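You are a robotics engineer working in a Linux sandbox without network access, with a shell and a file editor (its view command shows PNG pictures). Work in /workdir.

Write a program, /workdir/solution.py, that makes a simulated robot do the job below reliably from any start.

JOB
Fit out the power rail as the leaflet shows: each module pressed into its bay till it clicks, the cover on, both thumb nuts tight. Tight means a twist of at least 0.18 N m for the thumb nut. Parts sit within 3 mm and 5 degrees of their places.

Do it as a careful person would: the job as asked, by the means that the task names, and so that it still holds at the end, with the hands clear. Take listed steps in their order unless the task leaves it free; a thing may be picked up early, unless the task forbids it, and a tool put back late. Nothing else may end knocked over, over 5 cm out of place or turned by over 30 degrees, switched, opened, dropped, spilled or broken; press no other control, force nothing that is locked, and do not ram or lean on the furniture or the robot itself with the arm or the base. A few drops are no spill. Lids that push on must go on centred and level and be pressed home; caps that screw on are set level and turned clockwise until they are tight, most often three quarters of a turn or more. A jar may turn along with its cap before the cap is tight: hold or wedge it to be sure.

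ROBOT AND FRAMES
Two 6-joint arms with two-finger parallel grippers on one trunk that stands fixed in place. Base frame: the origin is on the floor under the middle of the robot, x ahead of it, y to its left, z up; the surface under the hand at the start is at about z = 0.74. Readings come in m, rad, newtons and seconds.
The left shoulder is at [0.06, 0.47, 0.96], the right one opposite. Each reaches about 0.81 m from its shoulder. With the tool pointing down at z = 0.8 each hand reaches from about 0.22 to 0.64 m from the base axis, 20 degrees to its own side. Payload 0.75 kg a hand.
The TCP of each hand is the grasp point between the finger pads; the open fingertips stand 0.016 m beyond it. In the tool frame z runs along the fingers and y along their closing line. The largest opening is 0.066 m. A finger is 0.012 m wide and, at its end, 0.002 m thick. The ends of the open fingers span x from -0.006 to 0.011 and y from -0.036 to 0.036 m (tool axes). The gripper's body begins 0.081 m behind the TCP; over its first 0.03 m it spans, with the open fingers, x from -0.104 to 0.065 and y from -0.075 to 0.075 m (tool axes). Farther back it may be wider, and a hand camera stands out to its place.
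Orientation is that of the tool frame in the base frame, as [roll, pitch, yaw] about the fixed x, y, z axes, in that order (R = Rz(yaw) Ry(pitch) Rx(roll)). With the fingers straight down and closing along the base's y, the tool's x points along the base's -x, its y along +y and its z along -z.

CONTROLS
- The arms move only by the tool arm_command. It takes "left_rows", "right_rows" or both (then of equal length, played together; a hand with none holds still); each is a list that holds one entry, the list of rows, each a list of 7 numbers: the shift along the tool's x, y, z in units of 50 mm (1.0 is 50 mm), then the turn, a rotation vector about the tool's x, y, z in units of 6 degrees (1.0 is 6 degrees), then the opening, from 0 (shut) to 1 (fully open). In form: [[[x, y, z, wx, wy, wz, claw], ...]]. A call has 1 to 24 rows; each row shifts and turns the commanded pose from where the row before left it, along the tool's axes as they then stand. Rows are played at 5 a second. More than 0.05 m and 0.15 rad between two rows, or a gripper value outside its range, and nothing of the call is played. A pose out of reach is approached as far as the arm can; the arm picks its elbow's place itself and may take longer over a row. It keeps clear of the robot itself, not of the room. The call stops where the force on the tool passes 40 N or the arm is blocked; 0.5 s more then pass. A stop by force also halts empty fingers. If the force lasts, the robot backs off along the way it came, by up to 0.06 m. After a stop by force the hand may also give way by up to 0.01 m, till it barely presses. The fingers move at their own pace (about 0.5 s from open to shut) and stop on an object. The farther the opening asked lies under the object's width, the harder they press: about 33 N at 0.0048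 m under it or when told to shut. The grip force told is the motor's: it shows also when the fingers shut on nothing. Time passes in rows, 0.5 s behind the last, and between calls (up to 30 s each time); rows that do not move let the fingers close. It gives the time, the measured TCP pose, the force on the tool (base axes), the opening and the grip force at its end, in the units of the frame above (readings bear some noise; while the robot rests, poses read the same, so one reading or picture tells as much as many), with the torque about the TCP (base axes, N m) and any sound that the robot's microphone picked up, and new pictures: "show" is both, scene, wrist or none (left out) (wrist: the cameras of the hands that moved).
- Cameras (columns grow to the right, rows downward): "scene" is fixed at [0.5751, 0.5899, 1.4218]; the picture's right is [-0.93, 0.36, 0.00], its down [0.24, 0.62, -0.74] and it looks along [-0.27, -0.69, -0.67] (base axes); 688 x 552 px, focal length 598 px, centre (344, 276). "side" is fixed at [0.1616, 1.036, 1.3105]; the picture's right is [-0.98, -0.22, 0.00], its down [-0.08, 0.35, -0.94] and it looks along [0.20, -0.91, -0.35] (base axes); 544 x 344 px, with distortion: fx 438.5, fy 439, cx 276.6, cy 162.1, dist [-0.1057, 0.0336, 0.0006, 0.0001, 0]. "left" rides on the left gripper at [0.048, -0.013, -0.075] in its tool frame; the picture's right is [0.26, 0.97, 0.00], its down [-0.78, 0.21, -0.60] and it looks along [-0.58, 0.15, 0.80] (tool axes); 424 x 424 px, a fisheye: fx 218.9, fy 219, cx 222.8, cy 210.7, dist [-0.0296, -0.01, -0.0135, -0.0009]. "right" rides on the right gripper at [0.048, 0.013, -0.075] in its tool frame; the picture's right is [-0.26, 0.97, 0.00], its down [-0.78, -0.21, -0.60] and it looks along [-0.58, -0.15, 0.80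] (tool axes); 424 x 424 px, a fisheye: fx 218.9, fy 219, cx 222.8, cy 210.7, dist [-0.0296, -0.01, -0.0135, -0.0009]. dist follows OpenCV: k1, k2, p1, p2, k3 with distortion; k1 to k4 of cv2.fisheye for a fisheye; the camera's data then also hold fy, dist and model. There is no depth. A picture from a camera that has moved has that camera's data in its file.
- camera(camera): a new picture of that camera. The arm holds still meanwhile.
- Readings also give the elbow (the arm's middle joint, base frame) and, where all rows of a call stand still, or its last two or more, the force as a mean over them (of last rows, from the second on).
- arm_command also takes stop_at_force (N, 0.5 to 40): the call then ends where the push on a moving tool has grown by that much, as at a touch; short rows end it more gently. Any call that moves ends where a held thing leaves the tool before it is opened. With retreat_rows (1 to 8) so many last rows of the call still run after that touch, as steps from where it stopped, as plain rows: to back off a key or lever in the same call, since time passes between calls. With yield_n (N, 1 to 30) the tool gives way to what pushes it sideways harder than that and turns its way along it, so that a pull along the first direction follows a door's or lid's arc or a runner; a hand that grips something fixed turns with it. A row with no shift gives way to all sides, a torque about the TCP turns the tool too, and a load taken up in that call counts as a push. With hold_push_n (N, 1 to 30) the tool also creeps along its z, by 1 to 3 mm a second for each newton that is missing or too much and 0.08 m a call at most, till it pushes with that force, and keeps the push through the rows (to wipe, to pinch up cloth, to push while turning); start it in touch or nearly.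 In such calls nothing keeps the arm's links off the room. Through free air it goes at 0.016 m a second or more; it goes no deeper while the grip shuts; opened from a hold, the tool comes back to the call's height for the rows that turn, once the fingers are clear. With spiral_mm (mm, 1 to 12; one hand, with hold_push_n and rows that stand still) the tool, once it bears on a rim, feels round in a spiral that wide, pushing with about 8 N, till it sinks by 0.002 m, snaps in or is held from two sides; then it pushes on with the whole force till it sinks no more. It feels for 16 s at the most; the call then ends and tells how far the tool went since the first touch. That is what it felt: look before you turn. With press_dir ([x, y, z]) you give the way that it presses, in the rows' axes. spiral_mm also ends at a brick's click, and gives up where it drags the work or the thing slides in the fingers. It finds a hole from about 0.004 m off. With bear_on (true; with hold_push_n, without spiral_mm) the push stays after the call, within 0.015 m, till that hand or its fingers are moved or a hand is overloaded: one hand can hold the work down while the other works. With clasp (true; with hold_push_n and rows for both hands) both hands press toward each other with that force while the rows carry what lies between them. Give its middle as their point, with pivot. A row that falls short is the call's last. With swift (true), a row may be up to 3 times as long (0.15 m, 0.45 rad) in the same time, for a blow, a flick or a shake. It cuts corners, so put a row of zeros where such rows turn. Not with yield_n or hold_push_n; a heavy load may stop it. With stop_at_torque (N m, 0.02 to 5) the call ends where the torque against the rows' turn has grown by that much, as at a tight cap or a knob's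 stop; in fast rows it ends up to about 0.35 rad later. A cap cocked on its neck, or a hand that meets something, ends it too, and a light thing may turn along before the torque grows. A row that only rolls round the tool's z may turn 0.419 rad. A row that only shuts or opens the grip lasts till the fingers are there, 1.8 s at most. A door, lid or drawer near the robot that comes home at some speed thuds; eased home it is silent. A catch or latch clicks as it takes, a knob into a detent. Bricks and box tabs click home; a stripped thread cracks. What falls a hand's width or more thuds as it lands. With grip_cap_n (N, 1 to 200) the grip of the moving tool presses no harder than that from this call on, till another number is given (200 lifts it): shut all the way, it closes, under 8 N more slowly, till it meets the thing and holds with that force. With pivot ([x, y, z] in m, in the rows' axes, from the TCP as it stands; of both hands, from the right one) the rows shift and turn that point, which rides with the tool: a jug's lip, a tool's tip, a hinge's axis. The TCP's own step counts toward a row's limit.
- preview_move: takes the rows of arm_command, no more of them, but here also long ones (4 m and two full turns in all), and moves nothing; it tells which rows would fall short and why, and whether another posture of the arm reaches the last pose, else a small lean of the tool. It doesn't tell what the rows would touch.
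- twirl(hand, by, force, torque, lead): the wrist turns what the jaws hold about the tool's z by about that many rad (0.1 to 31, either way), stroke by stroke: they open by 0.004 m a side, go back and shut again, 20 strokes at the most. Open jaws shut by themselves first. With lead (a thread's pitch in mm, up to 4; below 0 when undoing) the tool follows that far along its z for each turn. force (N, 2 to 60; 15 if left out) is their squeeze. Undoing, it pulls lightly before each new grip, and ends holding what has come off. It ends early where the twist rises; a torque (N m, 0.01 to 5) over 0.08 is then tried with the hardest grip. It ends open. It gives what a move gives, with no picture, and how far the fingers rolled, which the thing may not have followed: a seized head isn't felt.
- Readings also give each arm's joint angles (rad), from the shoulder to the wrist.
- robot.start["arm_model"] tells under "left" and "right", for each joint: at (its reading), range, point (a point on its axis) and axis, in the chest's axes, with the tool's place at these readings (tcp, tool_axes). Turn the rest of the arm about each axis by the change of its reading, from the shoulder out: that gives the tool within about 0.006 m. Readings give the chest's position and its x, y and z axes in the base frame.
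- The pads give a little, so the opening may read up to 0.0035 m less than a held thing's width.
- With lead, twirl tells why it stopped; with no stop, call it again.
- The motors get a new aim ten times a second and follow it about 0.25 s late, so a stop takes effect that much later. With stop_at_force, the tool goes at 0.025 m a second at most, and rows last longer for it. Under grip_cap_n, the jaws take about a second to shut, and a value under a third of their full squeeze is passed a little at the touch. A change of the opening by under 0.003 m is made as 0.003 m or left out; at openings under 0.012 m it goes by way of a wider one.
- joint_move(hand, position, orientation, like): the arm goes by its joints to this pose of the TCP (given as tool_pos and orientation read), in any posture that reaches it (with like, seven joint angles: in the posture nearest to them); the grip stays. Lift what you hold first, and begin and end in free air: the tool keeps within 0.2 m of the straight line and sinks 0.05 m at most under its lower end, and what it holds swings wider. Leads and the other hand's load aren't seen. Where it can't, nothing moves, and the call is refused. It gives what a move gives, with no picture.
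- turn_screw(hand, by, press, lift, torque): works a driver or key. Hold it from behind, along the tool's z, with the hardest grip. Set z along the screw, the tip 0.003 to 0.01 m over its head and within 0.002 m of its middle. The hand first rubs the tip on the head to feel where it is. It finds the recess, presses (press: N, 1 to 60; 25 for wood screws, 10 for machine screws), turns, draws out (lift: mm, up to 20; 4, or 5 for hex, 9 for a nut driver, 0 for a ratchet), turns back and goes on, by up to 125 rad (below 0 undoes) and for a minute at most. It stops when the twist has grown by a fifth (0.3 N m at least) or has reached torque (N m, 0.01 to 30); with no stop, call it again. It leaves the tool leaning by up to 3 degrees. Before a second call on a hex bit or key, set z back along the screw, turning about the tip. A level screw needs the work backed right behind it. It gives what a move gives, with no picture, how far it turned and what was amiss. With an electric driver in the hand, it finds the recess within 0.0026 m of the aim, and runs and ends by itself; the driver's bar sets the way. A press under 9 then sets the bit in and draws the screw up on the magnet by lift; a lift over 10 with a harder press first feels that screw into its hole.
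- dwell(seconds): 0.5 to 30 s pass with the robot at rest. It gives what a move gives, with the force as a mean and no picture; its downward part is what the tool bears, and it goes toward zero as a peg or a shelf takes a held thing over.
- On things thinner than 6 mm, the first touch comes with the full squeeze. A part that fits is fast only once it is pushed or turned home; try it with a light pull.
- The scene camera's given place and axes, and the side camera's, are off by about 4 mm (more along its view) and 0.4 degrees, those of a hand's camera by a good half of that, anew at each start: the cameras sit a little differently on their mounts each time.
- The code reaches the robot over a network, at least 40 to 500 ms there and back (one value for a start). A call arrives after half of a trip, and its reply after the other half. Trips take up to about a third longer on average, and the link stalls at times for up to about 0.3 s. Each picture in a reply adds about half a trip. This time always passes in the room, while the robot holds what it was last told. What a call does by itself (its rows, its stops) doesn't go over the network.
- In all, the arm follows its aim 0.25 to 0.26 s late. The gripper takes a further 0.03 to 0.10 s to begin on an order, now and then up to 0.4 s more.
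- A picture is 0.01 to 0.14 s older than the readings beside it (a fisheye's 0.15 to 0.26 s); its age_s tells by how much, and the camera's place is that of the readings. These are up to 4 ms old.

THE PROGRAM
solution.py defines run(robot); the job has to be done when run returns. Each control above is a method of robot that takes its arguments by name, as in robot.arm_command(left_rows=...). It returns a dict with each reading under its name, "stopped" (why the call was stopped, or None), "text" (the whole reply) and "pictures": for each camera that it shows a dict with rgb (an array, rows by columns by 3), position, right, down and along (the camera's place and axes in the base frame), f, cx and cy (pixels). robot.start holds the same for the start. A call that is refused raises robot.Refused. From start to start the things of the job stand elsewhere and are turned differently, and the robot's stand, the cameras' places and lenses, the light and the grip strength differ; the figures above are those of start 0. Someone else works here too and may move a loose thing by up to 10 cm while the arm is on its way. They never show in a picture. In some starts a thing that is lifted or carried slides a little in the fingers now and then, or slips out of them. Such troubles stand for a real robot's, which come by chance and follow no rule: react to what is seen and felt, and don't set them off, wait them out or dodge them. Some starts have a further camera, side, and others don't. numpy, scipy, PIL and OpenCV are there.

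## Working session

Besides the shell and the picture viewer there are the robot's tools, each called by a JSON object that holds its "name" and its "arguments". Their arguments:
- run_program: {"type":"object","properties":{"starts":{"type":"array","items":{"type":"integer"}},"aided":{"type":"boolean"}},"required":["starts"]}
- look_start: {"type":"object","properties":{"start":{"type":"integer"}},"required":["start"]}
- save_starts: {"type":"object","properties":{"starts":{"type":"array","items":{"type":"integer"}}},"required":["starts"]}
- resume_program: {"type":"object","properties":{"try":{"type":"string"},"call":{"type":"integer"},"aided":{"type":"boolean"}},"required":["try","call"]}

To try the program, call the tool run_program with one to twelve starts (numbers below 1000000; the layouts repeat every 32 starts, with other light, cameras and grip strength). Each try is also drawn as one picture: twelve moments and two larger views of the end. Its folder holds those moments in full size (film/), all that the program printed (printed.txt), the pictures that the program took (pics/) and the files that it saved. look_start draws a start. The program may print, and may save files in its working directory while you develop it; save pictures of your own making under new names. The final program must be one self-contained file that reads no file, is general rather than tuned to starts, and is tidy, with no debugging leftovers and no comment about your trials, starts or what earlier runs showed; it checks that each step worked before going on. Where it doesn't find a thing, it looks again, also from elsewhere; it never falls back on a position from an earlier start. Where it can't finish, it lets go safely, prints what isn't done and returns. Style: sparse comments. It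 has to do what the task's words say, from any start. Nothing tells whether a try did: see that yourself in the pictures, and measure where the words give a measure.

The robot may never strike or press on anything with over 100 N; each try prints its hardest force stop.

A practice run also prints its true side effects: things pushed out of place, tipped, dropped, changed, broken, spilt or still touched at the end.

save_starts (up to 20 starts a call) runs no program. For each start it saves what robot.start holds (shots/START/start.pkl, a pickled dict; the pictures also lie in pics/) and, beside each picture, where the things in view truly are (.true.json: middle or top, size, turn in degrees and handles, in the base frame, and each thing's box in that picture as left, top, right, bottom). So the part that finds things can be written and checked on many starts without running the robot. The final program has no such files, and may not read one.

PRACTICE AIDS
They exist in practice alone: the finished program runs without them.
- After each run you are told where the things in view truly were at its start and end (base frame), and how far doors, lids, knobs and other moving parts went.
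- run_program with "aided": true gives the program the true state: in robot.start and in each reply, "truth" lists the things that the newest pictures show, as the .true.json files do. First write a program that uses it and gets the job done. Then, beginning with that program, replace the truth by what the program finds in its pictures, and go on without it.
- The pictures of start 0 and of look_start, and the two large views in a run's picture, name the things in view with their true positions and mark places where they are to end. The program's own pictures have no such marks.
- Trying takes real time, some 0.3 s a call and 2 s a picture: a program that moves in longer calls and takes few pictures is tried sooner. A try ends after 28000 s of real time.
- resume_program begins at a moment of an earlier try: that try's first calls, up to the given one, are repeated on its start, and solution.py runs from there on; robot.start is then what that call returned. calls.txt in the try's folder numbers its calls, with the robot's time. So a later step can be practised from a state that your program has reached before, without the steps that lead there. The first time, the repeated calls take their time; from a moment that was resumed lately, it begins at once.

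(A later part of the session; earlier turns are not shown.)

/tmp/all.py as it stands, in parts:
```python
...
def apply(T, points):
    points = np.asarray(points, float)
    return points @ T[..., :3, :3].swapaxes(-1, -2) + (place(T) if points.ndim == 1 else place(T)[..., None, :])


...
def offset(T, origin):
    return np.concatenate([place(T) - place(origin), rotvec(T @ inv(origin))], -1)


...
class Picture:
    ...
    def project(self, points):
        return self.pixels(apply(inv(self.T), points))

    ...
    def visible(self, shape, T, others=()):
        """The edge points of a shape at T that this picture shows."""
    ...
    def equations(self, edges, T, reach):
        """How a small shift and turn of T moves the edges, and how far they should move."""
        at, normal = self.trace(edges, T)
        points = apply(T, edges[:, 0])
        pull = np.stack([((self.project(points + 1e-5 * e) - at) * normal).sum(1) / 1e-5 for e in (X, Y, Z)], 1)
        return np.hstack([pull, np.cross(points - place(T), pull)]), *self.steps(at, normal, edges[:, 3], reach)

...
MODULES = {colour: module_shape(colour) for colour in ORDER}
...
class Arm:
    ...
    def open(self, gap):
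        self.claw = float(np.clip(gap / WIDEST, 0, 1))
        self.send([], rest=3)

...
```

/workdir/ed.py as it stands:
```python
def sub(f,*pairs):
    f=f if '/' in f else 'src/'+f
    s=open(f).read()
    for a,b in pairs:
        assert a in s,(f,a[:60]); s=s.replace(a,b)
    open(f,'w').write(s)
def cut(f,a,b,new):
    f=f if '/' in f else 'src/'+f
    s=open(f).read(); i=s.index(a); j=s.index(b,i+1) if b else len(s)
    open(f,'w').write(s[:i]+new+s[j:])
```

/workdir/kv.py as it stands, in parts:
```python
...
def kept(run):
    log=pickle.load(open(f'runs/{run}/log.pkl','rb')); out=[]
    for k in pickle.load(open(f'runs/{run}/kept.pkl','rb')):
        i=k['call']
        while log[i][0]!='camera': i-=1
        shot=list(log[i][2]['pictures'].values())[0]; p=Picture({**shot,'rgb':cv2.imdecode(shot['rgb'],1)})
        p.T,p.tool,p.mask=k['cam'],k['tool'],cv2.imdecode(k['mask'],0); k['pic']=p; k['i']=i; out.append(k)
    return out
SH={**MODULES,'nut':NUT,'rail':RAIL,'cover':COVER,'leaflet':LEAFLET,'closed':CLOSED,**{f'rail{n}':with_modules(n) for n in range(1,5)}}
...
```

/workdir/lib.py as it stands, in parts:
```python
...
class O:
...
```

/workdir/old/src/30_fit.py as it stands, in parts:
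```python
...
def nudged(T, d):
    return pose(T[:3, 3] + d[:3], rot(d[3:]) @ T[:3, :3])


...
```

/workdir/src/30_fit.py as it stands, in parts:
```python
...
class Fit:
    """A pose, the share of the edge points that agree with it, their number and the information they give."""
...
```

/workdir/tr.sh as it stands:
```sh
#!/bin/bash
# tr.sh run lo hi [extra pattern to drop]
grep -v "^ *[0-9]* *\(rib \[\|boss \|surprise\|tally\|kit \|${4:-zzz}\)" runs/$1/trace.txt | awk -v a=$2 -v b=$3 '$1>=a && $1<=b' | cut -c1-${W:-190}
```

```bash
cd /workdir && grep -n "TROUBLE\|SEEK\|DRAG" runs/027_start71/trace.txt | cut -c1-160; W=160 ./tr.sh 027_start71 60 260 "feel\|  step\|  level\|  start\|  end\|push \|corners\|rail \|at grasp" | head -120
```

```text
177: 143 TROUBLE the white module slipped out
182: 151 SEEK white module
208: 170 TROUBLE the white module cannot be taken
220: 180 TROUBLE no hand can press there
227: 188 TROUBLE no hand can press there
232: 195 SEEK white module
245: 202 SEEK white module
308: 256 TROUBLE the white module does not go into its bay
  65 grip 0.77 0.77 74 [0.08 0.03 -0.32 -0.05 -0.20 0.03] [-0.11 0.01 -0.07 0.01 -0.21 -0.03] gap 44.00
  68 fingertips right 0.27 110.00 30.00
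  71 in bay 0.78 100 [0.01 0.40 16.1 -0.18 -0.58 -0.11]
  79   TEXT heard: snap
  81 CHECKPOINT done1
  84 sight white module 0.84 120 contrast 0.66 (395.4 172.0 773.0 tilt 0.7 yaw -143.7) moved [0.25 0.17 -0.80]
  84 plan white module right 3.65 lean 60.00 closing [0.00 1.00 0.00] rests 640
  88 sight white module 0.72 109 contrast -0.07 (397.8 173.0 775.8 tilt 0.2 yaw 36.3) moved [2.41 0.96 2.78]
  93 gap 44.00 [0.42 -0.13 -1.16 -0.27 -0.22 0.05] [-2.15 -6.89 3.42]
  95 grip 0.65 0.68 41 [0.46 -0.05 -1.05 -0.04 0.14 0.18] [0.47 -0.01 -0.17 -0.01 1.22 0.00] gap 44.00
  95 next inf 3.08
  97 put down (431.3 -351.1 771.7 tilt 0.1 yaw -44.2) [-1.71 0.84 1.73 0.09 0.12 0.13] [-8.40 -2.80 12.8]
 100 plan white module right 0.08 lean 30.00 closing [0.00 1.00 0.00] rests 640
 103 sight white module 0.76 106 contrast 0.50 (430.7 -349.0 774.1 tilt 1.7 yaw -44.2) moved [-0.58 2.11 2.34]
 107 gap 44.00 [0.46 0.44 -0.51 0.20 -0.26 0.08] [2.17 -0.18 4.73]
 109 grip 0.76 0.77 72 [-0.40 -0.08 -0.56 -0.01 -0.31 0.05] [-0.19 0.01 -0.14 0.02 -0.33 -0.04] gap 44.00
 109 next 0.00 3.08
 111 grip 0.69 0.69 72 [-0.00 0.02 -0.09 -0.06 -0.03 0.05] [-0.01 0.01 -0.03 0.00 -0.04 0.00] gap 44.00
 116 grip 0.48 0.76 71 [-0.56 0.14 -0.21 0.17 0.41 -0.24] [3.32 -0.09 1.53 0.07 4.87 0.05] gap 44.00
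 119 fingertips right 0.12 110.00 20.00
 122 in bay 0.67 106 [0.52 0.05 18.0 -0.42 3.18 -0.45]
 131   TEXT heard: snap
 133 CHECKPOINT done2
 135 sight white module 0.75 141 contrast 0.34 (502.5 -458.9 770.0 tilt 12.2 yaw 132.1) moved [-0.19 -1.72 0.31]
 135 plan white module right 0.18 lean 10.00 closing [-0.00 -1.00 0.00] rests 640
 138 sight white module 0.85 122 contrast 0.22 (502.7 -457.7 769.9 tilt 12.2 yaw -47.2) moved [0.22 1.17 -0.14]
 142 gap 44.00 [0.68 -1.22 -0.40 0.04 -0.48 -0.07] [2.16 -0.33 -0.64]
 143   STOP stopped in row 4 (right hand): the held thing left the tool; the commanded pose is now the measured one
 143 TROUBLE the white module slipped out
 151 sight white module 0.33 92 contrast 0.39 (509.8 -475.2 763.6 tilt 108.0 yaw 3.9) moved [6.67 -16.6 -4.77]
 151 SEEK white module
 153 white module candidate [694.1 -479.4 773.0] 1 0.51 70 0.31 (703.7 -480.9 772.0 tilt 100.1 yaw 149.0)
 153 white module candidate [522.1 -477.8 773.0] 1 0.63 142 0.23 (515.2 -485.0 764.2 tilt 0.7 yaw -63.8)
 153 white module candidate [406.1 -479.5 773.0] 1 0.52 49 0.07 (406.9 -483.3 768.7 tilt 166.1 yaw -89.3)
 153 white module candidate [403.0 -547.5 773.0] 1 0.45 55 0.06 (400.7 -533.8 764.3 tilt 92.3 yaw -131.1)
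 155 sight white module 0.70 120 contrast 0.36 (516.5 -484.5 763.4 tilt 0.7 yaw -64.0) moved [1.29 0.49 -0.75]
 155 plan white module right 0.01 lean 10.00 closing [1.00 -0.00 0.00] rests 636
 159 sight white module 0.59 62 contrast 0.24 (526.4 -485.3 781.6 tilt 168.2 yaw -178.3) moved [9.88 -0.77 18.1]
 159 plan white module right 4.47 lean 150.00 closing [-0.00 -1.00 0.00] rests 1731
 162 sight white module 0.58 69 contrast 0.23 (536.3 -495.1 780.6 tilt 159.0 yaw 90.7) moved [9.93 -9.86 -0.97]
 162 plan white module right 4.40 lean 130.00 closing [-0.00 -1.00 0.00] rests 1731
 167 sight white module 0.53 73 contrast 0.24 (535.2 -484.0 779.5 tilt 166.9 yaw -89.3) moved [-1.09 11.1 -1.08]
 167 plan white module right 4.50 lean 140.00 closing [-0.00 -1.00 0.00] rests 1731
 170 sight white module 0.58 66 contrast 0.17 (529.4 -480.3 777.1 tilt 169.6 yaw 90.6) moved [-5.81 3.77 -2.46]
 170 TROUBLE the white module cannot be taken
 177 sight white module 0.49 84 contrast 0.32 (531.4 -482.9 756.2 tilt 88.4 yaw -89.5) moved [2.00 -2.64 -10.1]
 177 plan white module right 3.50 lean 60.00 closing [-1.00 0.00 0.00] rests 1741
 180 sight white module 0.52 73 contrast 0.43 (533.2 -477.7 743.5 tilt 160.6 yaw -176.9) moved [1.76 5.20 -12.6]
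 180 plan white module left inf lean 180.00 closing [0.00 1.00 0.00] rests 1741
 180 TROUBLE no hand can press there
 188 sight white module 0.49 83 contrast 0.26 (538.9 -481.1 737.3 tilt 102.5 yaw 59.6) moved [5.76 -3.40 -6.28]
 188 plan white module left inf lean 180.00 closing [0.00 1.00 0.00] rests 1745
 188 TROUBLE no hand can press there
 195 sight white module 0.34 86 contrast 0.09 (552.9 -485.0 745.1 tilt 76.4 yaw 4.1) moved [13.9 -3.89 7.89]
 195 SEEK white module
 197 white module candidate [610.4 -500.6 773.0] 1 0.60 152 0.24 (605.7 -509.1 763.2 tilt 3.8 yaw -65.1)
 197 white module candidate [543.3 -565.6 773.0] 1 0.37 94 0.17 (555.5 -567.2 781.0 tilt 94.6 yaw -36.6)
 197 white module candidate [542.2 -489.6 773.0] 1 0.55 93 0.27 (547.4 -497.3 775.8 tilt 153.8 yaw 177.2)
 197 white module candidate [569.2 -417.2 773.0] 1 0.63 93 0.08 (575.5 -417.5 755.0 tilt 149.0 yaw 91.1)
 199 sight white module 0.71 141 contrast 0.21 (603.8 -510.6 765.0 tilt 0.8 yaw 115.0) moved [-1.91 -1.57 1.82]
 199 plan white module right 0.50 lean 10.00 closing [-1.00 0.00 0.00] rests 644
 202 sight white module 0.61 121 contrast -0.04 (603.5 -510.4 764.7 tilt 0.7 yaw -65.0) moved [-0.33 0.21 -0.27]
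 202 SEEK white module
 204 white module candidate [454.4 -498.8 773.0] 1 0.45 99 0.32 (447.2 -493.8 777.3 tilt 62.1 yaw 171.3)
 204 white module candidate [606.4 -500.7 773.0] 1 0.74 152 0.23 (603.8 -510.4 765.5 tilt 1.3 yaw 115.0)
 206 sight white module 0.72 132 contrast 0.30 (603.8 -509.5 764.0 tilt 0.3 yaw -65.1) moved [-0.03 0.94 -1.50]
 206 plan white module right 0.10 lean 20.00 closing [-0.00 -1.00 0.00] rests 644
 210 sight white module 0.85 122 contrast 0.09 (603.1 -510.4 764.4 tilt 0.3 yaw 115.0) moved [-0.73 -0.87 0.41]
 215 gap 44.00 [-0.82 -0.53 -0.83 0.08 0.36 0.09] [-6.93 -0.76 1.62]
 217 grip 0.77 0.77 87 [-0.99 0.12 -0.21 -0.10 -0.16 0.41] [-0.02 -0.00 0.01 -0.00 -0.03 -0.00] gap 44.00
 217 next 0.00 3.01
 220 grip 0.80 0.81 88 [-0.21 -0.13 2.60 0.02 -1.34 -0.33] [-0.07 -0.00 0.04 0.01 -0.11 0.01] gap 44.00
 229 grip 0.80 0.79 88 [0.14 0.21 -0.63 -0.25 0.42 0.24] [0.01 0.00 0.00 -0.01 0.03 -0.01] gap 44.00
 239 grip 0.68 0.68 87 [-0.36 -0.17 -0.11 0.02 -0.32 0.04] [-0.01 0.01 -0.01 -0.01 -0.04 -0.01] gap 44.00
 247 grip 0.68 0.68 87 [0.07 0.06 -0.30 0.06 0.24 0.01] [0.02 0.01 -0.00 0.01 0.05 -0.00] gap 44.00
 256 TROUBLE the white module does not go into its bay
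 260 put down (461.9 -390.7 771.7 tilt 0.1 yaw -29.2) [0.42 0.40 2.82 -0.08 -0.73 0.02] [-9.10 -1.70 8.70]
```

```bash
cd /workdir && python3 kv.py 027_start71 135 250 0.8
```

```text
(no output)
```

View /workdir/v/a.png

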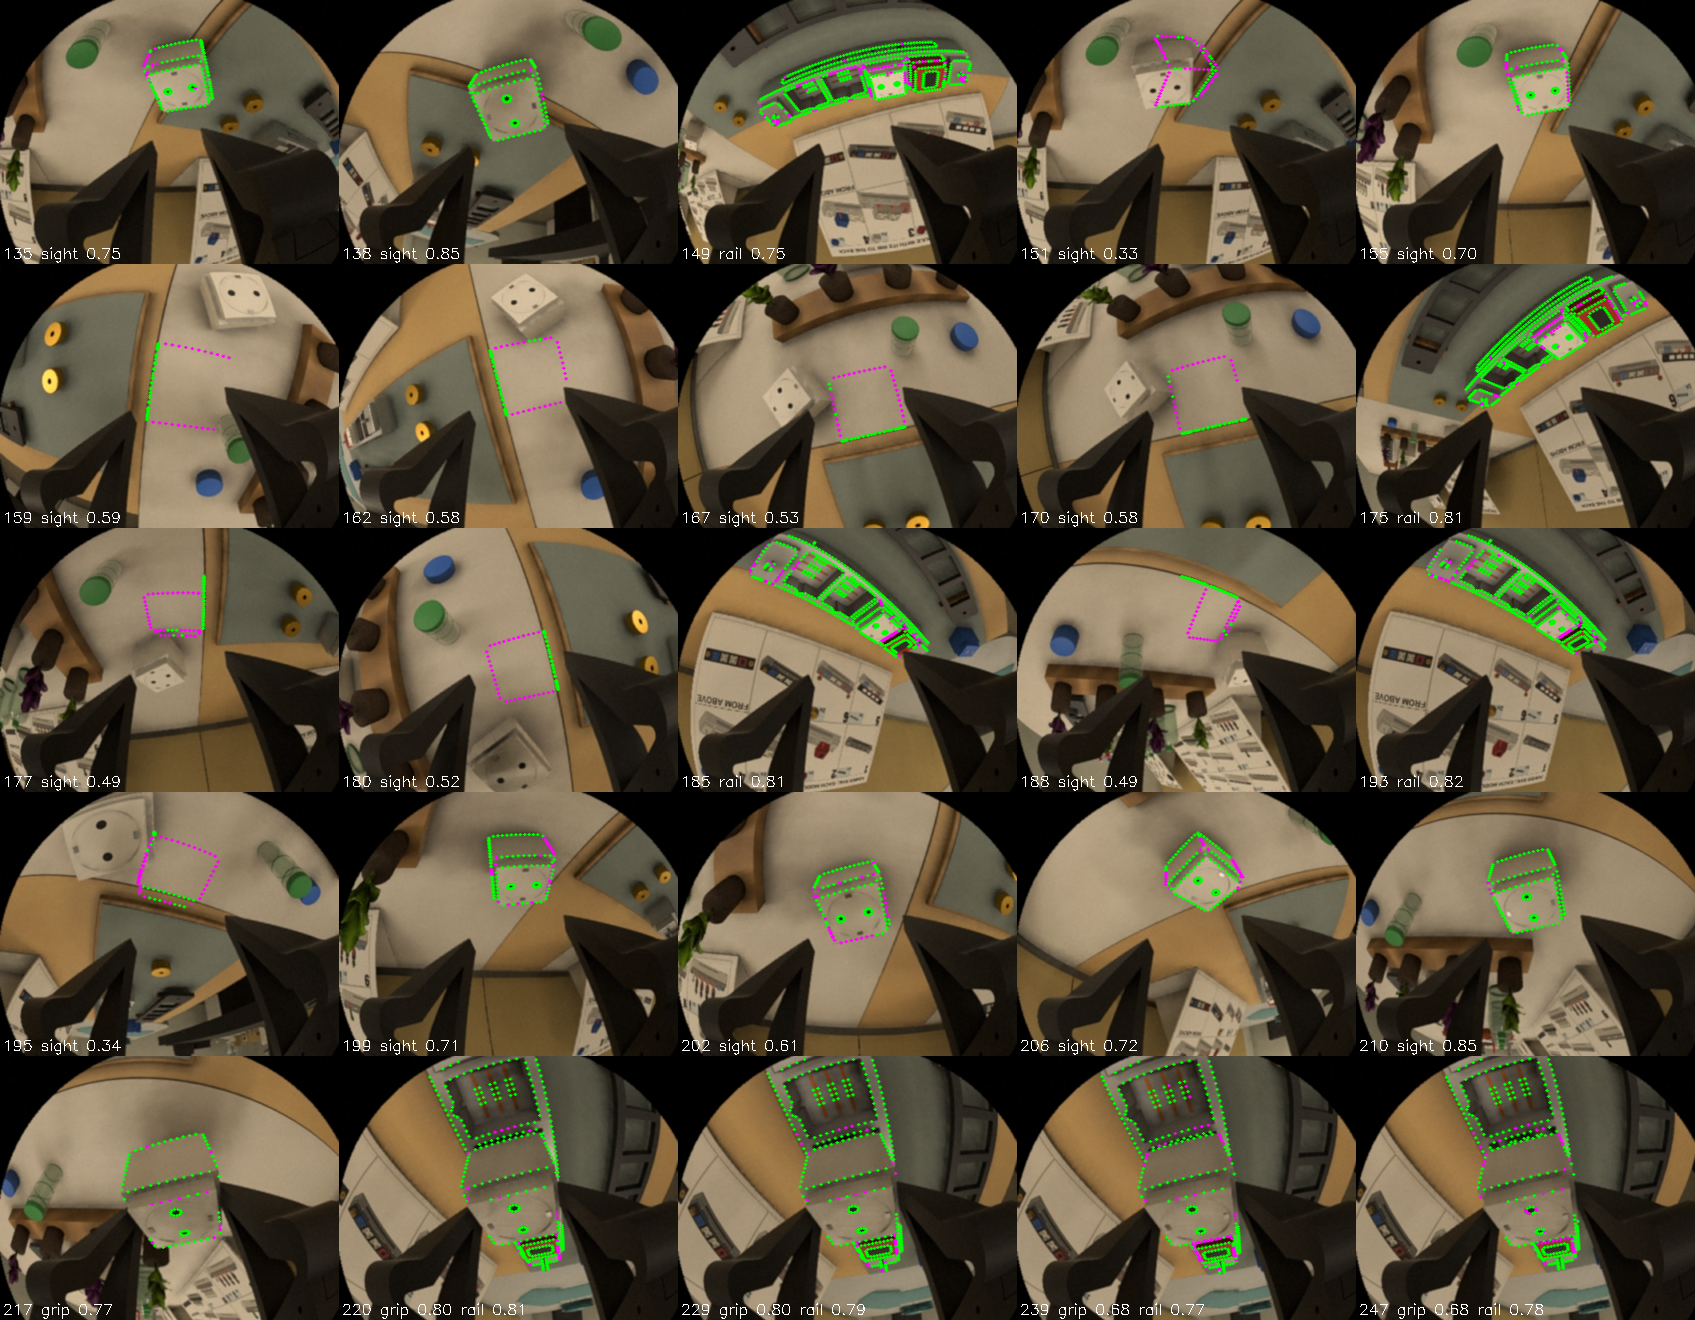

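```bash
cd /workdir && cat src/20_cam.py src/30_fit.py; grep "rib \[\|tally" runs/027_start71/trace.txt | awk '$1>=133 && $1<=290' | cut -c1-130
```

```text
# ---------------------------------------------------------------- pictures

ANY = np.zeros(3)
LIGHT = np.ones(3) / 3
DARK = -LIGHT
WARM = np.array([0.7, 0.0, -0.7])


def sample(image, pixels):
    flat = np.asarray(pixels, np.float32).reshape(-1, 2)
    grid = np.zeros(((len(flat) // 1024 + 1) * 1024, 2), np.float32)
    grid[:len(flat)] = flat
    values = cv2.remap(image, grid.reshape(-1, 1024, 2), None, cv2.INTER_LINEAR)
    return values.reshape(-1, *image.shape[2:])[:len(flat)].reshape(pixels.shape[:-1] + image.shape[2:])


class Picture:
    """A picture of a hand's fisheye camera. The mask tells which pixels show the room."""

    DIRECTIONS = 12

    def __init__(self, shot):
        self.rgb = cv2.GaussianBlur(np.asarray(shot["rgb"], np.float32), (0, 0), 0.6)
        self.fx, self.fy, self.cx, self.cy = (float(shot[key]) for key in ("f", "fy", "cx", "cy"))
        self.lens = [float(k) for k in shot["dist"][3::-1]]
        axes = np.array([shot["right"], shot["down"], shot["along"]], float).T
        self.T = pose(shot["position"], Rotation.from_matrix(axes).as_matrix())
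        self.mask = np.zeros(self.rgb.shape[:2], np.uint8)
        self.mask[3:-3, 3:-3] = 255
        self.maps = {}

    def taken_from(self, T):
        same = copy.copy(self)
        same.T = T
        return same

    def pixels(self, points):
        """Pixels of points in the camera's own frame."""
        x, y, z = np.moveaxis(points, -1, 0)
        r = np.sqrt(x * x + y * y) + 1e-12
        angle = np.minimum(np.arctan2(r, z), 1.35)
        square, bend = angle * angle, 0.0
        for k in self.lens:
            bend = (bend + k) * square
        scale = (1 + bend) * angle / r
        return np.stack([x * scale * self.fx + self.cx, y * scale * self.fy + self.cy], -1)

    def project(self, points):
        return self.pixels(apply(inv(self.T), points))

    def blank(self, solid):
        """Takes a convex solid, given by its points, out of the mask."""
        hull = cv2.convexHull(np.round(self.project(solid)).astype(np.int32))
        cv2.fillConvexPoly(self.mask, hull, 0)
        cv2.polylines(self.mask, [hull], True, 0, 7)

    def shows(self, points):
        own = apply(inv(self.T), points)
        return (sample(self.mask, self.pixels(own)) > 250) & (own[..., 2] > 0.47 * norm(own))

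    def visible(self, shape, T, others=()):
        """The edge points of a shape at T that this picture shows."""
        eye = apply(inv(T), place(self.T))
        edges = shape.outline(eye)
        normals = np.cross(edges[:, 1], eye - edges[:, 0])
        grazing = edges[:, 3].any(1) & (np.abs((unit(normals) * edges[:, 2]).sum(1)) < 0.25)
        edges = edges[self.shows(apply(T, edges[:, 0])) & ~grazing]
        edges = edges[~shape.hides(edges[:, 0], eye, -0.25 * MM)]
        for other in others:
            points = apply(inv(other.T) @ T, edges[:, 0])
            edges = edges[~other.shape.hides(points, apply(inv(other.T), place(self.T)), 0.5 * MM)]
        return edges

    def trace(self, edges, T):
        """Pixels of the edge points and their inward normals in the picture."""
        seen = inv(self.T) @ T
        at = self.pixels(apply(seen, edges[:, 0]))
        along, inward = (self.pixels(apply(seen, edges[:, 0] + 1e-4 * edges[:, k])) - at for k in (1, 2))
        normal = unit(along + 1e-12)[..., ::-1] * [1, -1]
        return at, normal * np.where((normal * inward).sum(-1) < 0, -1, 1)[..., None]

    def steps(self, at, normal, cue, reach):
        """Distance to the best colour step along each normal, and how far it can be trusted."""
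        pitch = 0.5 if reach < 5 else 1.0
        t = np.arange(-reach - 2 * pitch, reach + 2.1 * pitch, pitch)
        line = at[:, None] + t[:, None] * normal[:, None]
        aside = (normal[:, ::-1] * [1.2, -1.2])[:, None]
        profile = sum(sample(self.rgb, line + k * aside) for k in (-1, 0, 1)) / 3
        level = profile.mean(1, keepdims=True)
        level = 0.5 * level + 0.5 * level.mean(2, keepdims=True) + 15
        slope = (profile[:, 2:] - profile[:, :-2]) / (2 * pitch * level)
        response = np.where(cue.any(1)[:, None], (slope * cue[:, None]).sum(2), np.sqrt((slope ** 2).mean(2)))
        left, mid, right = response[:, :-2], response[:, 1:-1], response[:, 2:]
        t = t[2:-2]
        merit = ((mid > left) & (mid >= right)) * np.sqrt(np.clip(mid, 0, 0.25)) * np.exp(-(t / reach) ** 2)
        best = np.arange(len(at)), merit.argmax(1)
        fraction = 0.5 * (left - right)[best] / np.minimum((left - 2 * mid + right)[best], -1e-9)
        trust = (merit[best] > 0) * np.clip((mid[best] - 0.01) / 0.04, 0, 1)
        return t[best[1]] + pitch * np.clip(fraction, -1, 1), trust

    def equations(self, edges, T, reach):
        """How a small shift and turn of T moves the edges, and how far they should move."""
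        at, normal = self.trace(edges, T)
        points = apply(T, edges[:, 0])
        pull = np.stack([((self.project(points + 1e-5 * e) - at) * normal).sum(1) / 1e-5 for e in (X, Y, Z)], 1)
        return np.hstack([pull, np.cross(points - place(T), pull)]), *self.steps(at, normal, edges[:, 3], reach)

    def edge_distances(self):
        """For each direction, each pixel's distance in quarter pixels to a faint and to a clear edge that runs that way."""
        soft = np.log(cv2.GaussianBlur(self.rgb, (0, 0), 0.6) + 15)
        gx, gy = (cv2.Sobel(soft, -1, *order, scale=1 / 8) for order in ((1, 0), (0, 1)))
        xx, yy, xy = (product @ np.float32(LIGHT) for product in (gx * gx, gy * gy, gx * gy))
        angle, size = 0.5 * np.arctan2(2 * xy, xx - yy), np.sqrt(xx + yy)
        grid = np.stack(np.meshgrid(*(np.arange(n) for n in size.shape[::-1])), -1)
        across = np.stack([np.cos(angle), np.sin(angle)], -1)
        crest = (size >= sample(size, grid + across)) & (size >= sample(size, grid - across)) & (self.mask > 0)
        ways = [np.cos(2 * (angle - k * math.pi / self.DIRECTIONS)) > 0.85 for k in range(self.DIRECTIONS)]
        return [[cv2.convertScaleAbs(cv2.distanceTransform(np.uint8(~(crest & way & (size > least))), cv2.DIST_L2, 3).clip(0, 63), alpha=4)
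                 for least in (0.018, 0.05)] for way in ways]

    def edge_map(self, spread):
        if not self.maps:
            self.maps["distances"] = self.edge_distances()
        if spread not in self.maps:
            nearness = np.float32(0.5 * np.exp(-0.5 * (np.arange(256) / 4 / spread) ** 2))
            layers = [cv2.LUT(faint, nearness) + cv2.LUT(clear, nearness) for faint, clear in self.maps["distances"]]
            self.maps[spread] = np.int8([120 * layer - 84 * cv2.blur(layer, (27, 27)) for layer in layers])
        return self.maps[spread]

    def rate(self, shape, edges, poses, spread):
        """A rough measure of how well the edge points at each of many poses match, and how many count."""
        seen = inv(self.T) @ poses
        points, ahead = (np.float32(apply(seen, edges[:, 0] + step * edges[:, 1])) for step in (0, MM))
        at = self.pixels(points)
        run = self.pixels(ahead) - at
        way = np.rint(np.arctan2(run[..., 0], -run[..., 1]) / math.pi * self.DIRECTIONS).astype(int) % self.DIRECTIONS
        u, v = (np.clip(np.rint(at[..., k]).astype(int), 0, self.mask.shape[1 - k] - 1) for k in (0, 1))
        counts = (self.mask[v, u] > 0) & (points[..., 2] > 0.47 * norm(points))
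        counts &= ~shape.hides(edges[:, 0], place(inv(seen))[:, None], -0.25 * MM)
        return np.stack([(self.edge_map(spread)[way, v, u] * counts).sum(1), counts.sum(1)])


# ---------------------------------------------------------------- fitting shapes to pictures

class Shape:
    """Edges to look for and solids that block the view, given in mm and kept in m.

    An edge point holds its place, its direction, the way to its inner side and the colour step going inward."""

    def __init__(self, spacing):
        self.spacing = spacing
        self.edges = np.zeros((0, 4, 3))
        self.boxes = []
        self.barrels = []

    def add(self, points, along, inward, cue):
        rows = np.stack(np.broadcast_arrays(points * MM, along, inward, cue), 1)
        self.edges = np.concatenate([self.edges, rows])

    def line(self, a, b, inward=Z, cue=ANY, trim=1.0):
        a, b = np.array(a, float), np.array(b, float)
        length = norm(b - a) - 2 * trim
        count = max(1, int(length / self.spacing))
        self.add(a + np.outer(trim + (np.arange(count) + 0.5) / count * length, unit(b - a)), unit(b - a), inward, cue)

    def rectangle(self, centre, half_u, half_v, cue=ANY, trim=1.0, v=Y):
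        centre = np.array(centre, float)
        for k in SIDES:
            self.line(centre + k * half_v * v - half_u * X, centre + k * half_v * v + half_u * X, -k * v, cue, trim)
            self.line(centre + k * half_u * X - half_v * v, centre + k * half_u * X + half_v * v, -k * X, cue, trim)

    def circle(self, centre, radius, cue=ANY, count=12):
        out = spin(Z, np.arange(count) * 2 * math.pi / count)[..., 0]
        self.add(centre + radius * out, np.cross(Z, out), -out, cue)

    def box(self, corner, opposite):
        self.boxes.append(np.sort([corner, opposite], 0) * MM)

    def barrel(self, foot, radius, height):
        self.barrels.append((np.array(foot) * MM, radius * MM, height * MM))

    def joined(self, *others):
        """This shape together with others, each given with its place."""
        whole = Shape(self.spacing)
        for shape, at in ((self, np.zeros(3)), *others):
            whole.edges = np.concatenate([whole.edges, shape.edges + np.outer([1, 0, 0, 0], at)])
            whole.boxes += [box + at for box in shape.boxes]
            whole.barrels += [(foot + at, radius, height) for foot, radius, height in shape.barrels]
        return whole

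    def solids(self):
        """The corner points of each solid."""
        ring = spin(Z, np.arange(12) * math.pi / 6)[..., 0]
        return ([np.array(list(itertools.product(*box.T))) for box in self.boxes]
                + [np.vstack([foot + ring * radius, foot + ring * radius + Z * height])
                   for foot, radius, height in self.barrels])

    def outline(self, eye):
        """All edge points, with the flanks of the round pieces as seen from the eye."""
        rows = [self.edges]
        for foot, radius, height in self.barrels:
            to = (eye - foot)[:2]
            half = math.acos(min(1, radius / (norm(to) + 1e-9)))
            for out in spin(Z, math.atan2(to[1], to[0]) + half * np.array(SIDES))[..., 0]:
                rows.append([[foot + out * radius + Z * z, Z, -out, ANY] for z in np.arange(1.5 * MM, height - MM, 2 * MM)])
        return np.concatenate(rows)

    def hides(self, points, eye, margin):
        """Which of the points this shape hides from the eye, all in its own frame."""
        start, ray = (np.moveaxis(v, -1, 0).astype(np.float32, order="C")
                      for v in np.broadcast_arrays(points, eye - points + 1e-9))
        pace, hidden = 1 / ray, np.zeros(ray.shape[1:], bool)

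        def span(axis, low, high):
            a, b = (float(low - margin) - start[axis]) * pace[axis], (float(high + margin) - start[axis]) * pace[axis]
            return np.minimum(a, b), np.maximum(a, b)

        def overlap(*spans):
            near, far = 0, 1
            for a, b in spans:
                near, far = np.maximum(near, a), np.minimum(far, b)
            return near < far

        for low, high in self.boxes:
            hidden |= overlap(*(span(axis, low[axis], high[axis]) for axis in range(3)))
        for foot, radius, height in self.barrels:
            x, y, square = start[0] - foot[0], start[1] - foot[1], ray[0] ** 2 + ray[1] ** 2
            middle = -(x * ray[0] + y * ray[1]) / square
            half = np.sqrt(np.maximum(middle ** 2 - (x ** 2 + y ** 2 - (radius + margin) ** 2) / square, 0))
            hidden |= overlap((middle - half, middle + half), span(2, foot[2], foot[2] + height))
        return hidden


class Fit:
    """A pose, the share of the edge points that agree with it, their number and the information they give."""

    def __init__(self, T, score=0.0, count=0, info=np.zeros((6, 6))):
        self.T, self.score, self.count, self.info = T, score, count, info
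        self.evidence = (score - 0.4) * count if score > 0.4 else score - 0.4


def surest(fits):
    return max(fits, key=lambda fit: fit.evidence)


def refine(pictures, shape, T, slack, others=(), reaches=(6, 4, 3, 3, 2, 2, 1.5), expected=None):
    """Moves T till the shape's edges lie on those of the pictures. Slack is how far it may be from the expected pose."""
    stiff = np.diag(1 / np.square(slack))
    fit = Fit(T)
    for k, reach in enumerate(reaches):
        if k % 3 == 0:
            seen = [(picture, picture.visible(shape, fit.T, others)) for picture in pictures]
        rows = [picture.equations(edges, fit.T, reach) for picture, edges in seen if len(edges)]
        if not rows:
            return Fit(T)
        J, distance, trust = (np.concatenate(part) for part in zip(*rows))
        step, drift = np.zeros(6), offset(fit.T, T if expected is None else expected)
        for _ in range(4):
            weight = trust / (1 + ((distance - J @ step) / (0.3 * reach)) ** 2) ** 2 / (0.5 + 0.15 * reach) ** 2
            info = (J.T * weight) @ J
            step = np.linalg.solve(info + stiff, (J.T * weight) @ distance - stiff @ drift)
        agree = trust * np.exp(-0.5 * ((distance - J @ step) / 0.6) ** 2)
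        fit = Fit(nudged(fit.T, step), agree.sum() / (len(agree) + 5), len(agree), info)
    return fit


def search(pictures, shape, guesses, scatter, others=(), spreads=(4, 3, 2), finalists=6, slack=None, expected=None):
    """The best fit near any of many guessed poses. Scatter is how far the nearest guess may be off."""
    edges = shape.edges if expected is None else pictures[0].visible(shape, expected, others)
    edges = edges[random.permutation(len(edges))[:130]]
    if len(edges) == 0:
        return Fit(guesses[0])
    for k, spread in enumerate(spreads):
        if k:
            parents = guesses[random.integers(0, random.integers(1, min(len(guesses), 240) + 1, 1500))]
            guesses = np.concatenate([guesses[:60], nudged(parents, random.normal(size=(1500, 6)) * scatter / k)])
        batches = np.array_split(guesses, len(guesses) // 1000 + 1)
        match, count = sum(np.hstack([p.rate(shape, edges, batch, spread) for batch in batches]) for p in pictures)
        guesses = guesses[np.argsort(-match / (count + 0.5 * count.max() + 1))]
    fits = []
    while len(guesses) and len(fits) < finalists:
        fits.append(refine(pictures, shape, guesses[0], 4 * scatter if slack is None else slack, others, expected=expected))
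        guesses = guesses[norm(offset(guesses, guesses[0]) / scatter) > 2.5]
    return surest(fits)


def refit(picture, shape, T, doubt, others=()):
    """Fits a shape that is within about the doubt of T."""
    guesses = nudged(T, random.normal(size=(1500, 6)) * doubt)
    found = search([picture], shape, guesses, np.minimum(0.6 * doubt, leeway(1.2, 2)), others, (3, 2), 4, doubt, T)
    return surest([found, refine([picture], shape, T, doubt, others)])
 135    rib [0.23 0.26 0.23] 153.49 [0.15 0.35 0.92]
 135    tally 0.33 (502.5 -458.9 770.0 tilt 12.2 yaw -47.9)
 138    tally 0.33 (502.7 -457.7 769.9 tilt 12.2 yaw -47.2)
 155    rib [0.11 0.11 0.13] 154.62 [-0.03 0.38 0.92]
 155    tally 0.36 (516.5 -484.5 763.4 tilt 0.0 yaw -64.0)
 159    tally 0.00 (526.4 -485.3 781.6 tilt 168.2 yaw -178.3)
 162    tally 0.00 (536.3 -495.1 780.6 tilt 159.0 yaw 90.7)
 167    tally 0.00 (535.2 -484.0 779.5 tilt 166.9 yaw 90.7)
 170    tally 0.00 (529.4 -480.3 777.1 tilt 169.6 yaw 90.6)
 177    rib [0.00 0.01 0.00] 138.23 [0.16 0.86 -0.48]
 177    tally 1.02 (531.4 -482.9 756.2 tilt 88.4 yaw -89.5)
 180    tally 0.00 (533.2 -477.7 743.5 tilt 160.6 yaw 3.1)
 188    tally 0.00 (538.9 -481.1 737.3 tilt 102.5 yaw 59.6)
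 199    rib [0.13 0.14 0.19] 145.95 [-0.15 0.46 0.87]
 199    tally 0.49 (603.8 -510.6 765.0 tilt 0.0 yaw -65.0)
 206    tally 0.00 (603.8 -509.5 764.0 tilt 0.0 yaw 114.9)
 210    tally 0.00 (603.1 -510.4 764.4 tilt 0.0 yaw 115.0)
 270    tally 0.30 (462.6 -390.6 774.0 tilt 0.0 yaw 151.7)
 273    tally 0.30 (461.8 -391.5 774.5 tilt 0.0 yaw 151.2)
```

```bash
cd /workdir && cat > t.py <<'E'
from kv import *
import glob,os
def scores(p,shape,T,others):
    edges=p.visible(shape,T,others)
    if not len(edges): return 0,0,0,0
    J,d,tr=p.equations(edges,T,1.5); ag=tr*np.exp(-.5*(d/.6)**2)
    at=p.project(apply(T,edges[:,0])); out=[ag.sum()/(len(ag)+5)]
    for s in (1.0,1.5):
        w=1/np.exp(-((at[:,None]-at)**2).sum(2)/2/s**2).sum(1); out+=[w@ag/(w.sum()+5)]
    return out+[len(ag),w.sum()]
rows=[]
for run in sorted(glob.glob('runs/02[57]_*')):
    run=os.path.basename(run)
    for k in kept(run):
        o=[O(SH[n],T) for n,T in k['others'] if n in SH]
        rows.append((run,k['i'],k['tag'],k['kind'],k['score'],*scores(k['pic'],SH[k['kind']],k['T'],o)))
pickle.dump(rows,open('v/sc.pkl','wb'))
import collections
by=collections.defaultdict(list)
for r in rows:
    if len(r)>9: by[(r[2],r[3][:4] if r[3] not in MODULES else 'mod')].append(r[5:8])
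for k,v in sorted(by.items()):
    v=np.array(v); print(k,len(v),*[np.round(np.percentile(v[:,j],[0,5,50]),2) for j in range(3)])
for r in rows:
    if r[2]=='sight' and r[3]!='cover' and min(r[5:8])<.56: print(r[0],r[1],r[3],np.round(r[4:],2))
E
python3 t.py
```

```text
('bay', 'mod') 37 [0.49 0.58 0.75] [0.49 0.58 0.74] [0.48 0.58 0.74]
('grip', 'cove') 32 [0.57 0.64 0.72] [0.57 0.65 0.72] [0.58 0.65 0.73]
('grip', 'mod') 145 [0.53 0.62 0.73] [0.53 0.62 0.72] [0.54 0.62 0.72]
('grip', 'nut') 72 [0.53 0.57 0.74] [0.5  0.56 0.73] [0.51 0.56 0.72]
('nut', 'nut') 351 [0.58 0.67 0.73] [0.57 0.67 0.73] [0.56 0.66 0.73]
('rail', 'clos') 401 [0.51 0.65 0.83] [0.51 0.65 0.82] [0.51 0.65 0.82]
('rail', 'rail') 133 [0.53 0.64 0.77] [0.53 0.64 0.77] [0.53 0.64 0.78]
('seat', 'cove') 9 [0.63 0.64 0.68] [0.63 0.64 0.69] [0.63 0.64 0.68]
('sight', 'cove') 28 [0.36 0.38 0.79] [0.37 0.38 0.79] [0.37 0.38 0.8 ]
('sight', 'mod') 128 [0.33 0.52 0.8 ] [0.29 0.39 0.8 ] [0.3  0.35 0.79]
('sight', 'nut') 49 [0.64 0.66 0.76] [0.63 0.66 0.77] [0.63 0.65 0.76]
025_start65 46 red [ 0.5   0.49  0.42  0.39 80.   55.37]
025_start65 112 red [ 0.51  0.49  0.43  0.39 77.   57.42]
027_start71 151 white [ 0.33  0.33  0.33  0.33 92.   86.02]
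027_start71 159 white [ 0.59  0.59  0.48  0.43 62.   42.5 ]
027_start71 162 white [ 0.58  0.58  0.46  0.41 69.   47.74]
027_start71 167 white [ 0.53  0.53  0.41  0.36 73.   51.72]
027_start71 170 white [ 0.58  0.58  0.46  0.41 66.   45.77]
027_start71 177 white [ 0.49  0.49  0.38  0.33 84.   58.62]
027_start71 180 white [ 0.52  0.51  0.37  0.32 73.   50.37]
027_start71 188 white [ 0.49  0.48  0.39  0.34 83.   59.22]
027_start71 195 white [ 0.34  0.33  0.29  0.3  87.   62.11]
027_start73 104 white [ 0.53  0.53  0.37  0.32 92.   59.37]
027_start76 113 white [ 0.52  0.52  0.36  0.32 74.   49.59]
027_start76 116 white [ 0.53  0.53  0.41  0.36 73.   51.76]
```

```bash
cd /workdir && python3 - <<'E'
from ed import *
sub('20_cam.py',('''    def steps(self, at, normal, cue, reach):''','''    def shares(self, edges, T):
        """Edge points that fall together in the picture count as one."""
        at = np.float32(self.project(apply(T, edges[:, 0])))
        return 1 / np.exp(-np.minimum(((at[:, None] - at) ** 2).sum(2), 90) / 4.5).sum(1)

    def steps(self, at, normal, cue, reach):'''))
sub('30_fit.py',('''    fit = Fit(T)
    for k, reach in enumerate(reaches):
        if k % 3 == 0:
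            seen = [(picture, picture.visible(shape, fit.T, others)) for picture in pictures]
        rows = [picture.equations(edges, fit.T, reach) for picture, edges in seen if len(edges)]
        if not rows:
            return Fit(T)
        J, distance, trust = (np.concatenate(part) for part in zip(*rows))
        step, drift = np.zeros(6), offset(fit.T, T if expected is None else expected)
''','''    expected = T if expected is None else expected
    for k, reach in enumerate(reaches):
        if k % 3 == 0:
            seen = [(picture, edges) for picture in pictures if len(edges := picture.visible(shape, T, others))]
        if not seen:
            return Fit(T)
        rows = [picture.equations(edges, T, reach) for picture, edges in seen]
        J, distance, trust = (np.concatenate(part) for part in zip(*rows))
        step, drift = np.zeros(6), offset(T, expected)
'''),('''        agree = trust * np.exp(-0.5 * ((distance - J @ step) / 0.6) ** 2)
        fit = Fit(nudged(fit.T, step), agree.sum() / (len(agree) + 5), len(agree), info)
    return fit
''','''        T = nudged(T, step)
    agree = trust * np.exp(-0.5 * ((distance - J @ step) / 0.6) ** 2)
    shares = np.concatenate([picture.shares(edges, T) for picture, edges in seen])
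    return Fit(T, shares @ agree / (shares.sum() + 4), shares.sum(), info)
'''))
E
grep -n "count" src/*.py | grep "fit.count" | grep -v DEV; for a in "025_start65 44 52" "025_start65 110 120" "027_start73 100 112" "027_start76 110 125"; do W=150 ./tr.sh $a "at grasp\|gap \|grip"; echo; done; grep -h " kit " runs/02[57]*/trace.txt | awk '{print $4,$5}' | sort -n | head -8; python3 --version
```

```text
src/65_sight.py:13:    Travel is how far above its home it is already guided by the rail. A fit counts from the least score on."""
src/70_bench.py:112:            if fit.score > 0.45 and fit.count > 200:
  44 rail from afar 0.83 550 [1.45 0.40 0.06 0.19 -0.20 0.05]
  46 sight red module 0.50 80 contrast -0.07 (490.9 -212.4 783.2 tilt 141.1 yaw -87.6) moved [-3.60 10.6 9.42]
  46 SEEK red module
  48 red module candidate [543.8 -390.0 773.0] 1 0.80 80 1.04 (549.1 -395.2 757.7 tilt 178.8 yaw -48.4)
  50 sight red module 0.87 62 contrast 0.95 (546.2 -392.5 761.9 tilt 179.3 yaw 131.6) moved [-2.89 2.64 4.19]
  50 plan red module left inf lean 170.00 closing [-1.00 0.00 0.00] rests 1751
  50 TROUBLE no hand can take the red module

 112 sight red module 0.51 77 contrast -0.48 (295.5 -203.3 784.4 tilt 88.4 yaw 137.8) moved [-7.77 14.1 22.2]
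 112 SEEK red module
 115 red module candidate [372.3 -213.5 773.0] 1 0.60 85 1.10 (387.4 -214.0 761.9 tilt 169.7 yaw 86.2)
 117 sight red module 0.67 83 contrast 1.12 (387.6 -213.6 771.5 tilt 90.6 yaw -18.6) moved [0.23 0.40 9.66]
 117 plan red module left inf lean 170.00 closing [-1.00 0.00 0.00] rests 668
 117 TROUBLE no hand can take the red module

 101 sight white module 0.77 132 contrast 0.74 (319.2 -265.0 769.0 tilt 12.3 yaw 49.7) moved [0.54 -0.71 -0.68]
 101 plan white module right 0.11 lean 20.00 closing [0.00 1.00 0.00] rests 820
 104 sight white module 0.53 92 contrast -0.20 (314.0 -268.2 767.8 tilt 104.9 yaw -60.5) moved [-5.22 -3.15 -1.14]
 104 SEEK white module
 106 white module candidate [289.8 -229.7 773.0] 1 0.79 152 0.78 (290.9 -232.6 762.3 tilt 0.1 yaw 29.7)
 108 sight white module 0.76 120 contrast 0.80 (291.3 -231.3 763.2 tilt 0.3 yaw 29.5) moved [0.35 1.37 0.91]
 108 plan white module right 0.04 lean 20.00 closing [0.00 1.00 0.00] rests 820
 111 sight white module 0.82 133 contrast 0.60 (290.6 -232.3 763.4 tilt 2.3 yaw 29.2) moved [-0.72 -1.01 0.24]

 110 CHECKPOINT done2
 113 sight white module 0.52 74 contrast 0.23 (342.0 -384.4 749.0 tilt 166.5 yaw 178.9) moved [6.25 -2.90 -12.1]
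 113 plan white module right 4.47 lean 160.00 closing [-0.00 -1.00 0.00] rests 2349
 116 sight white module 0.53 73 contrast -0.09 (340.7 -385.2 748.6 tilt 164.7 yaw -1.9) moved [-1.22 -0.81 -0.37]
 116 SEEK white module
 118 white module candidate [405.3 -366.1 773.0] 1 0.69 134 0.37 (398.3 -368.4 771.0 tilt 15.7 yaw 162.9)
 120 sight white module 0.70 120 contrast 0.28 (399.9 -367.4 768.0 tilt 15.8 yaw 163.0) moved [1.64 1.00 -3.02]
 120 plan white module right 0.23 lean 60.00 closing [-1.00 0.00 0.00] rests 888
 124 sight white module 0.72 112 contrast 0.02 (399.4 -368.3 768.2 tilt 15.8 yaw 163.1) moved [-0.50 -0.90 0.18]

0.61 460
0.62 458
0.62 462
0.65 135
0.65 445
0.65 515
0.66 494
0.66 578
Python 3.13.15
```

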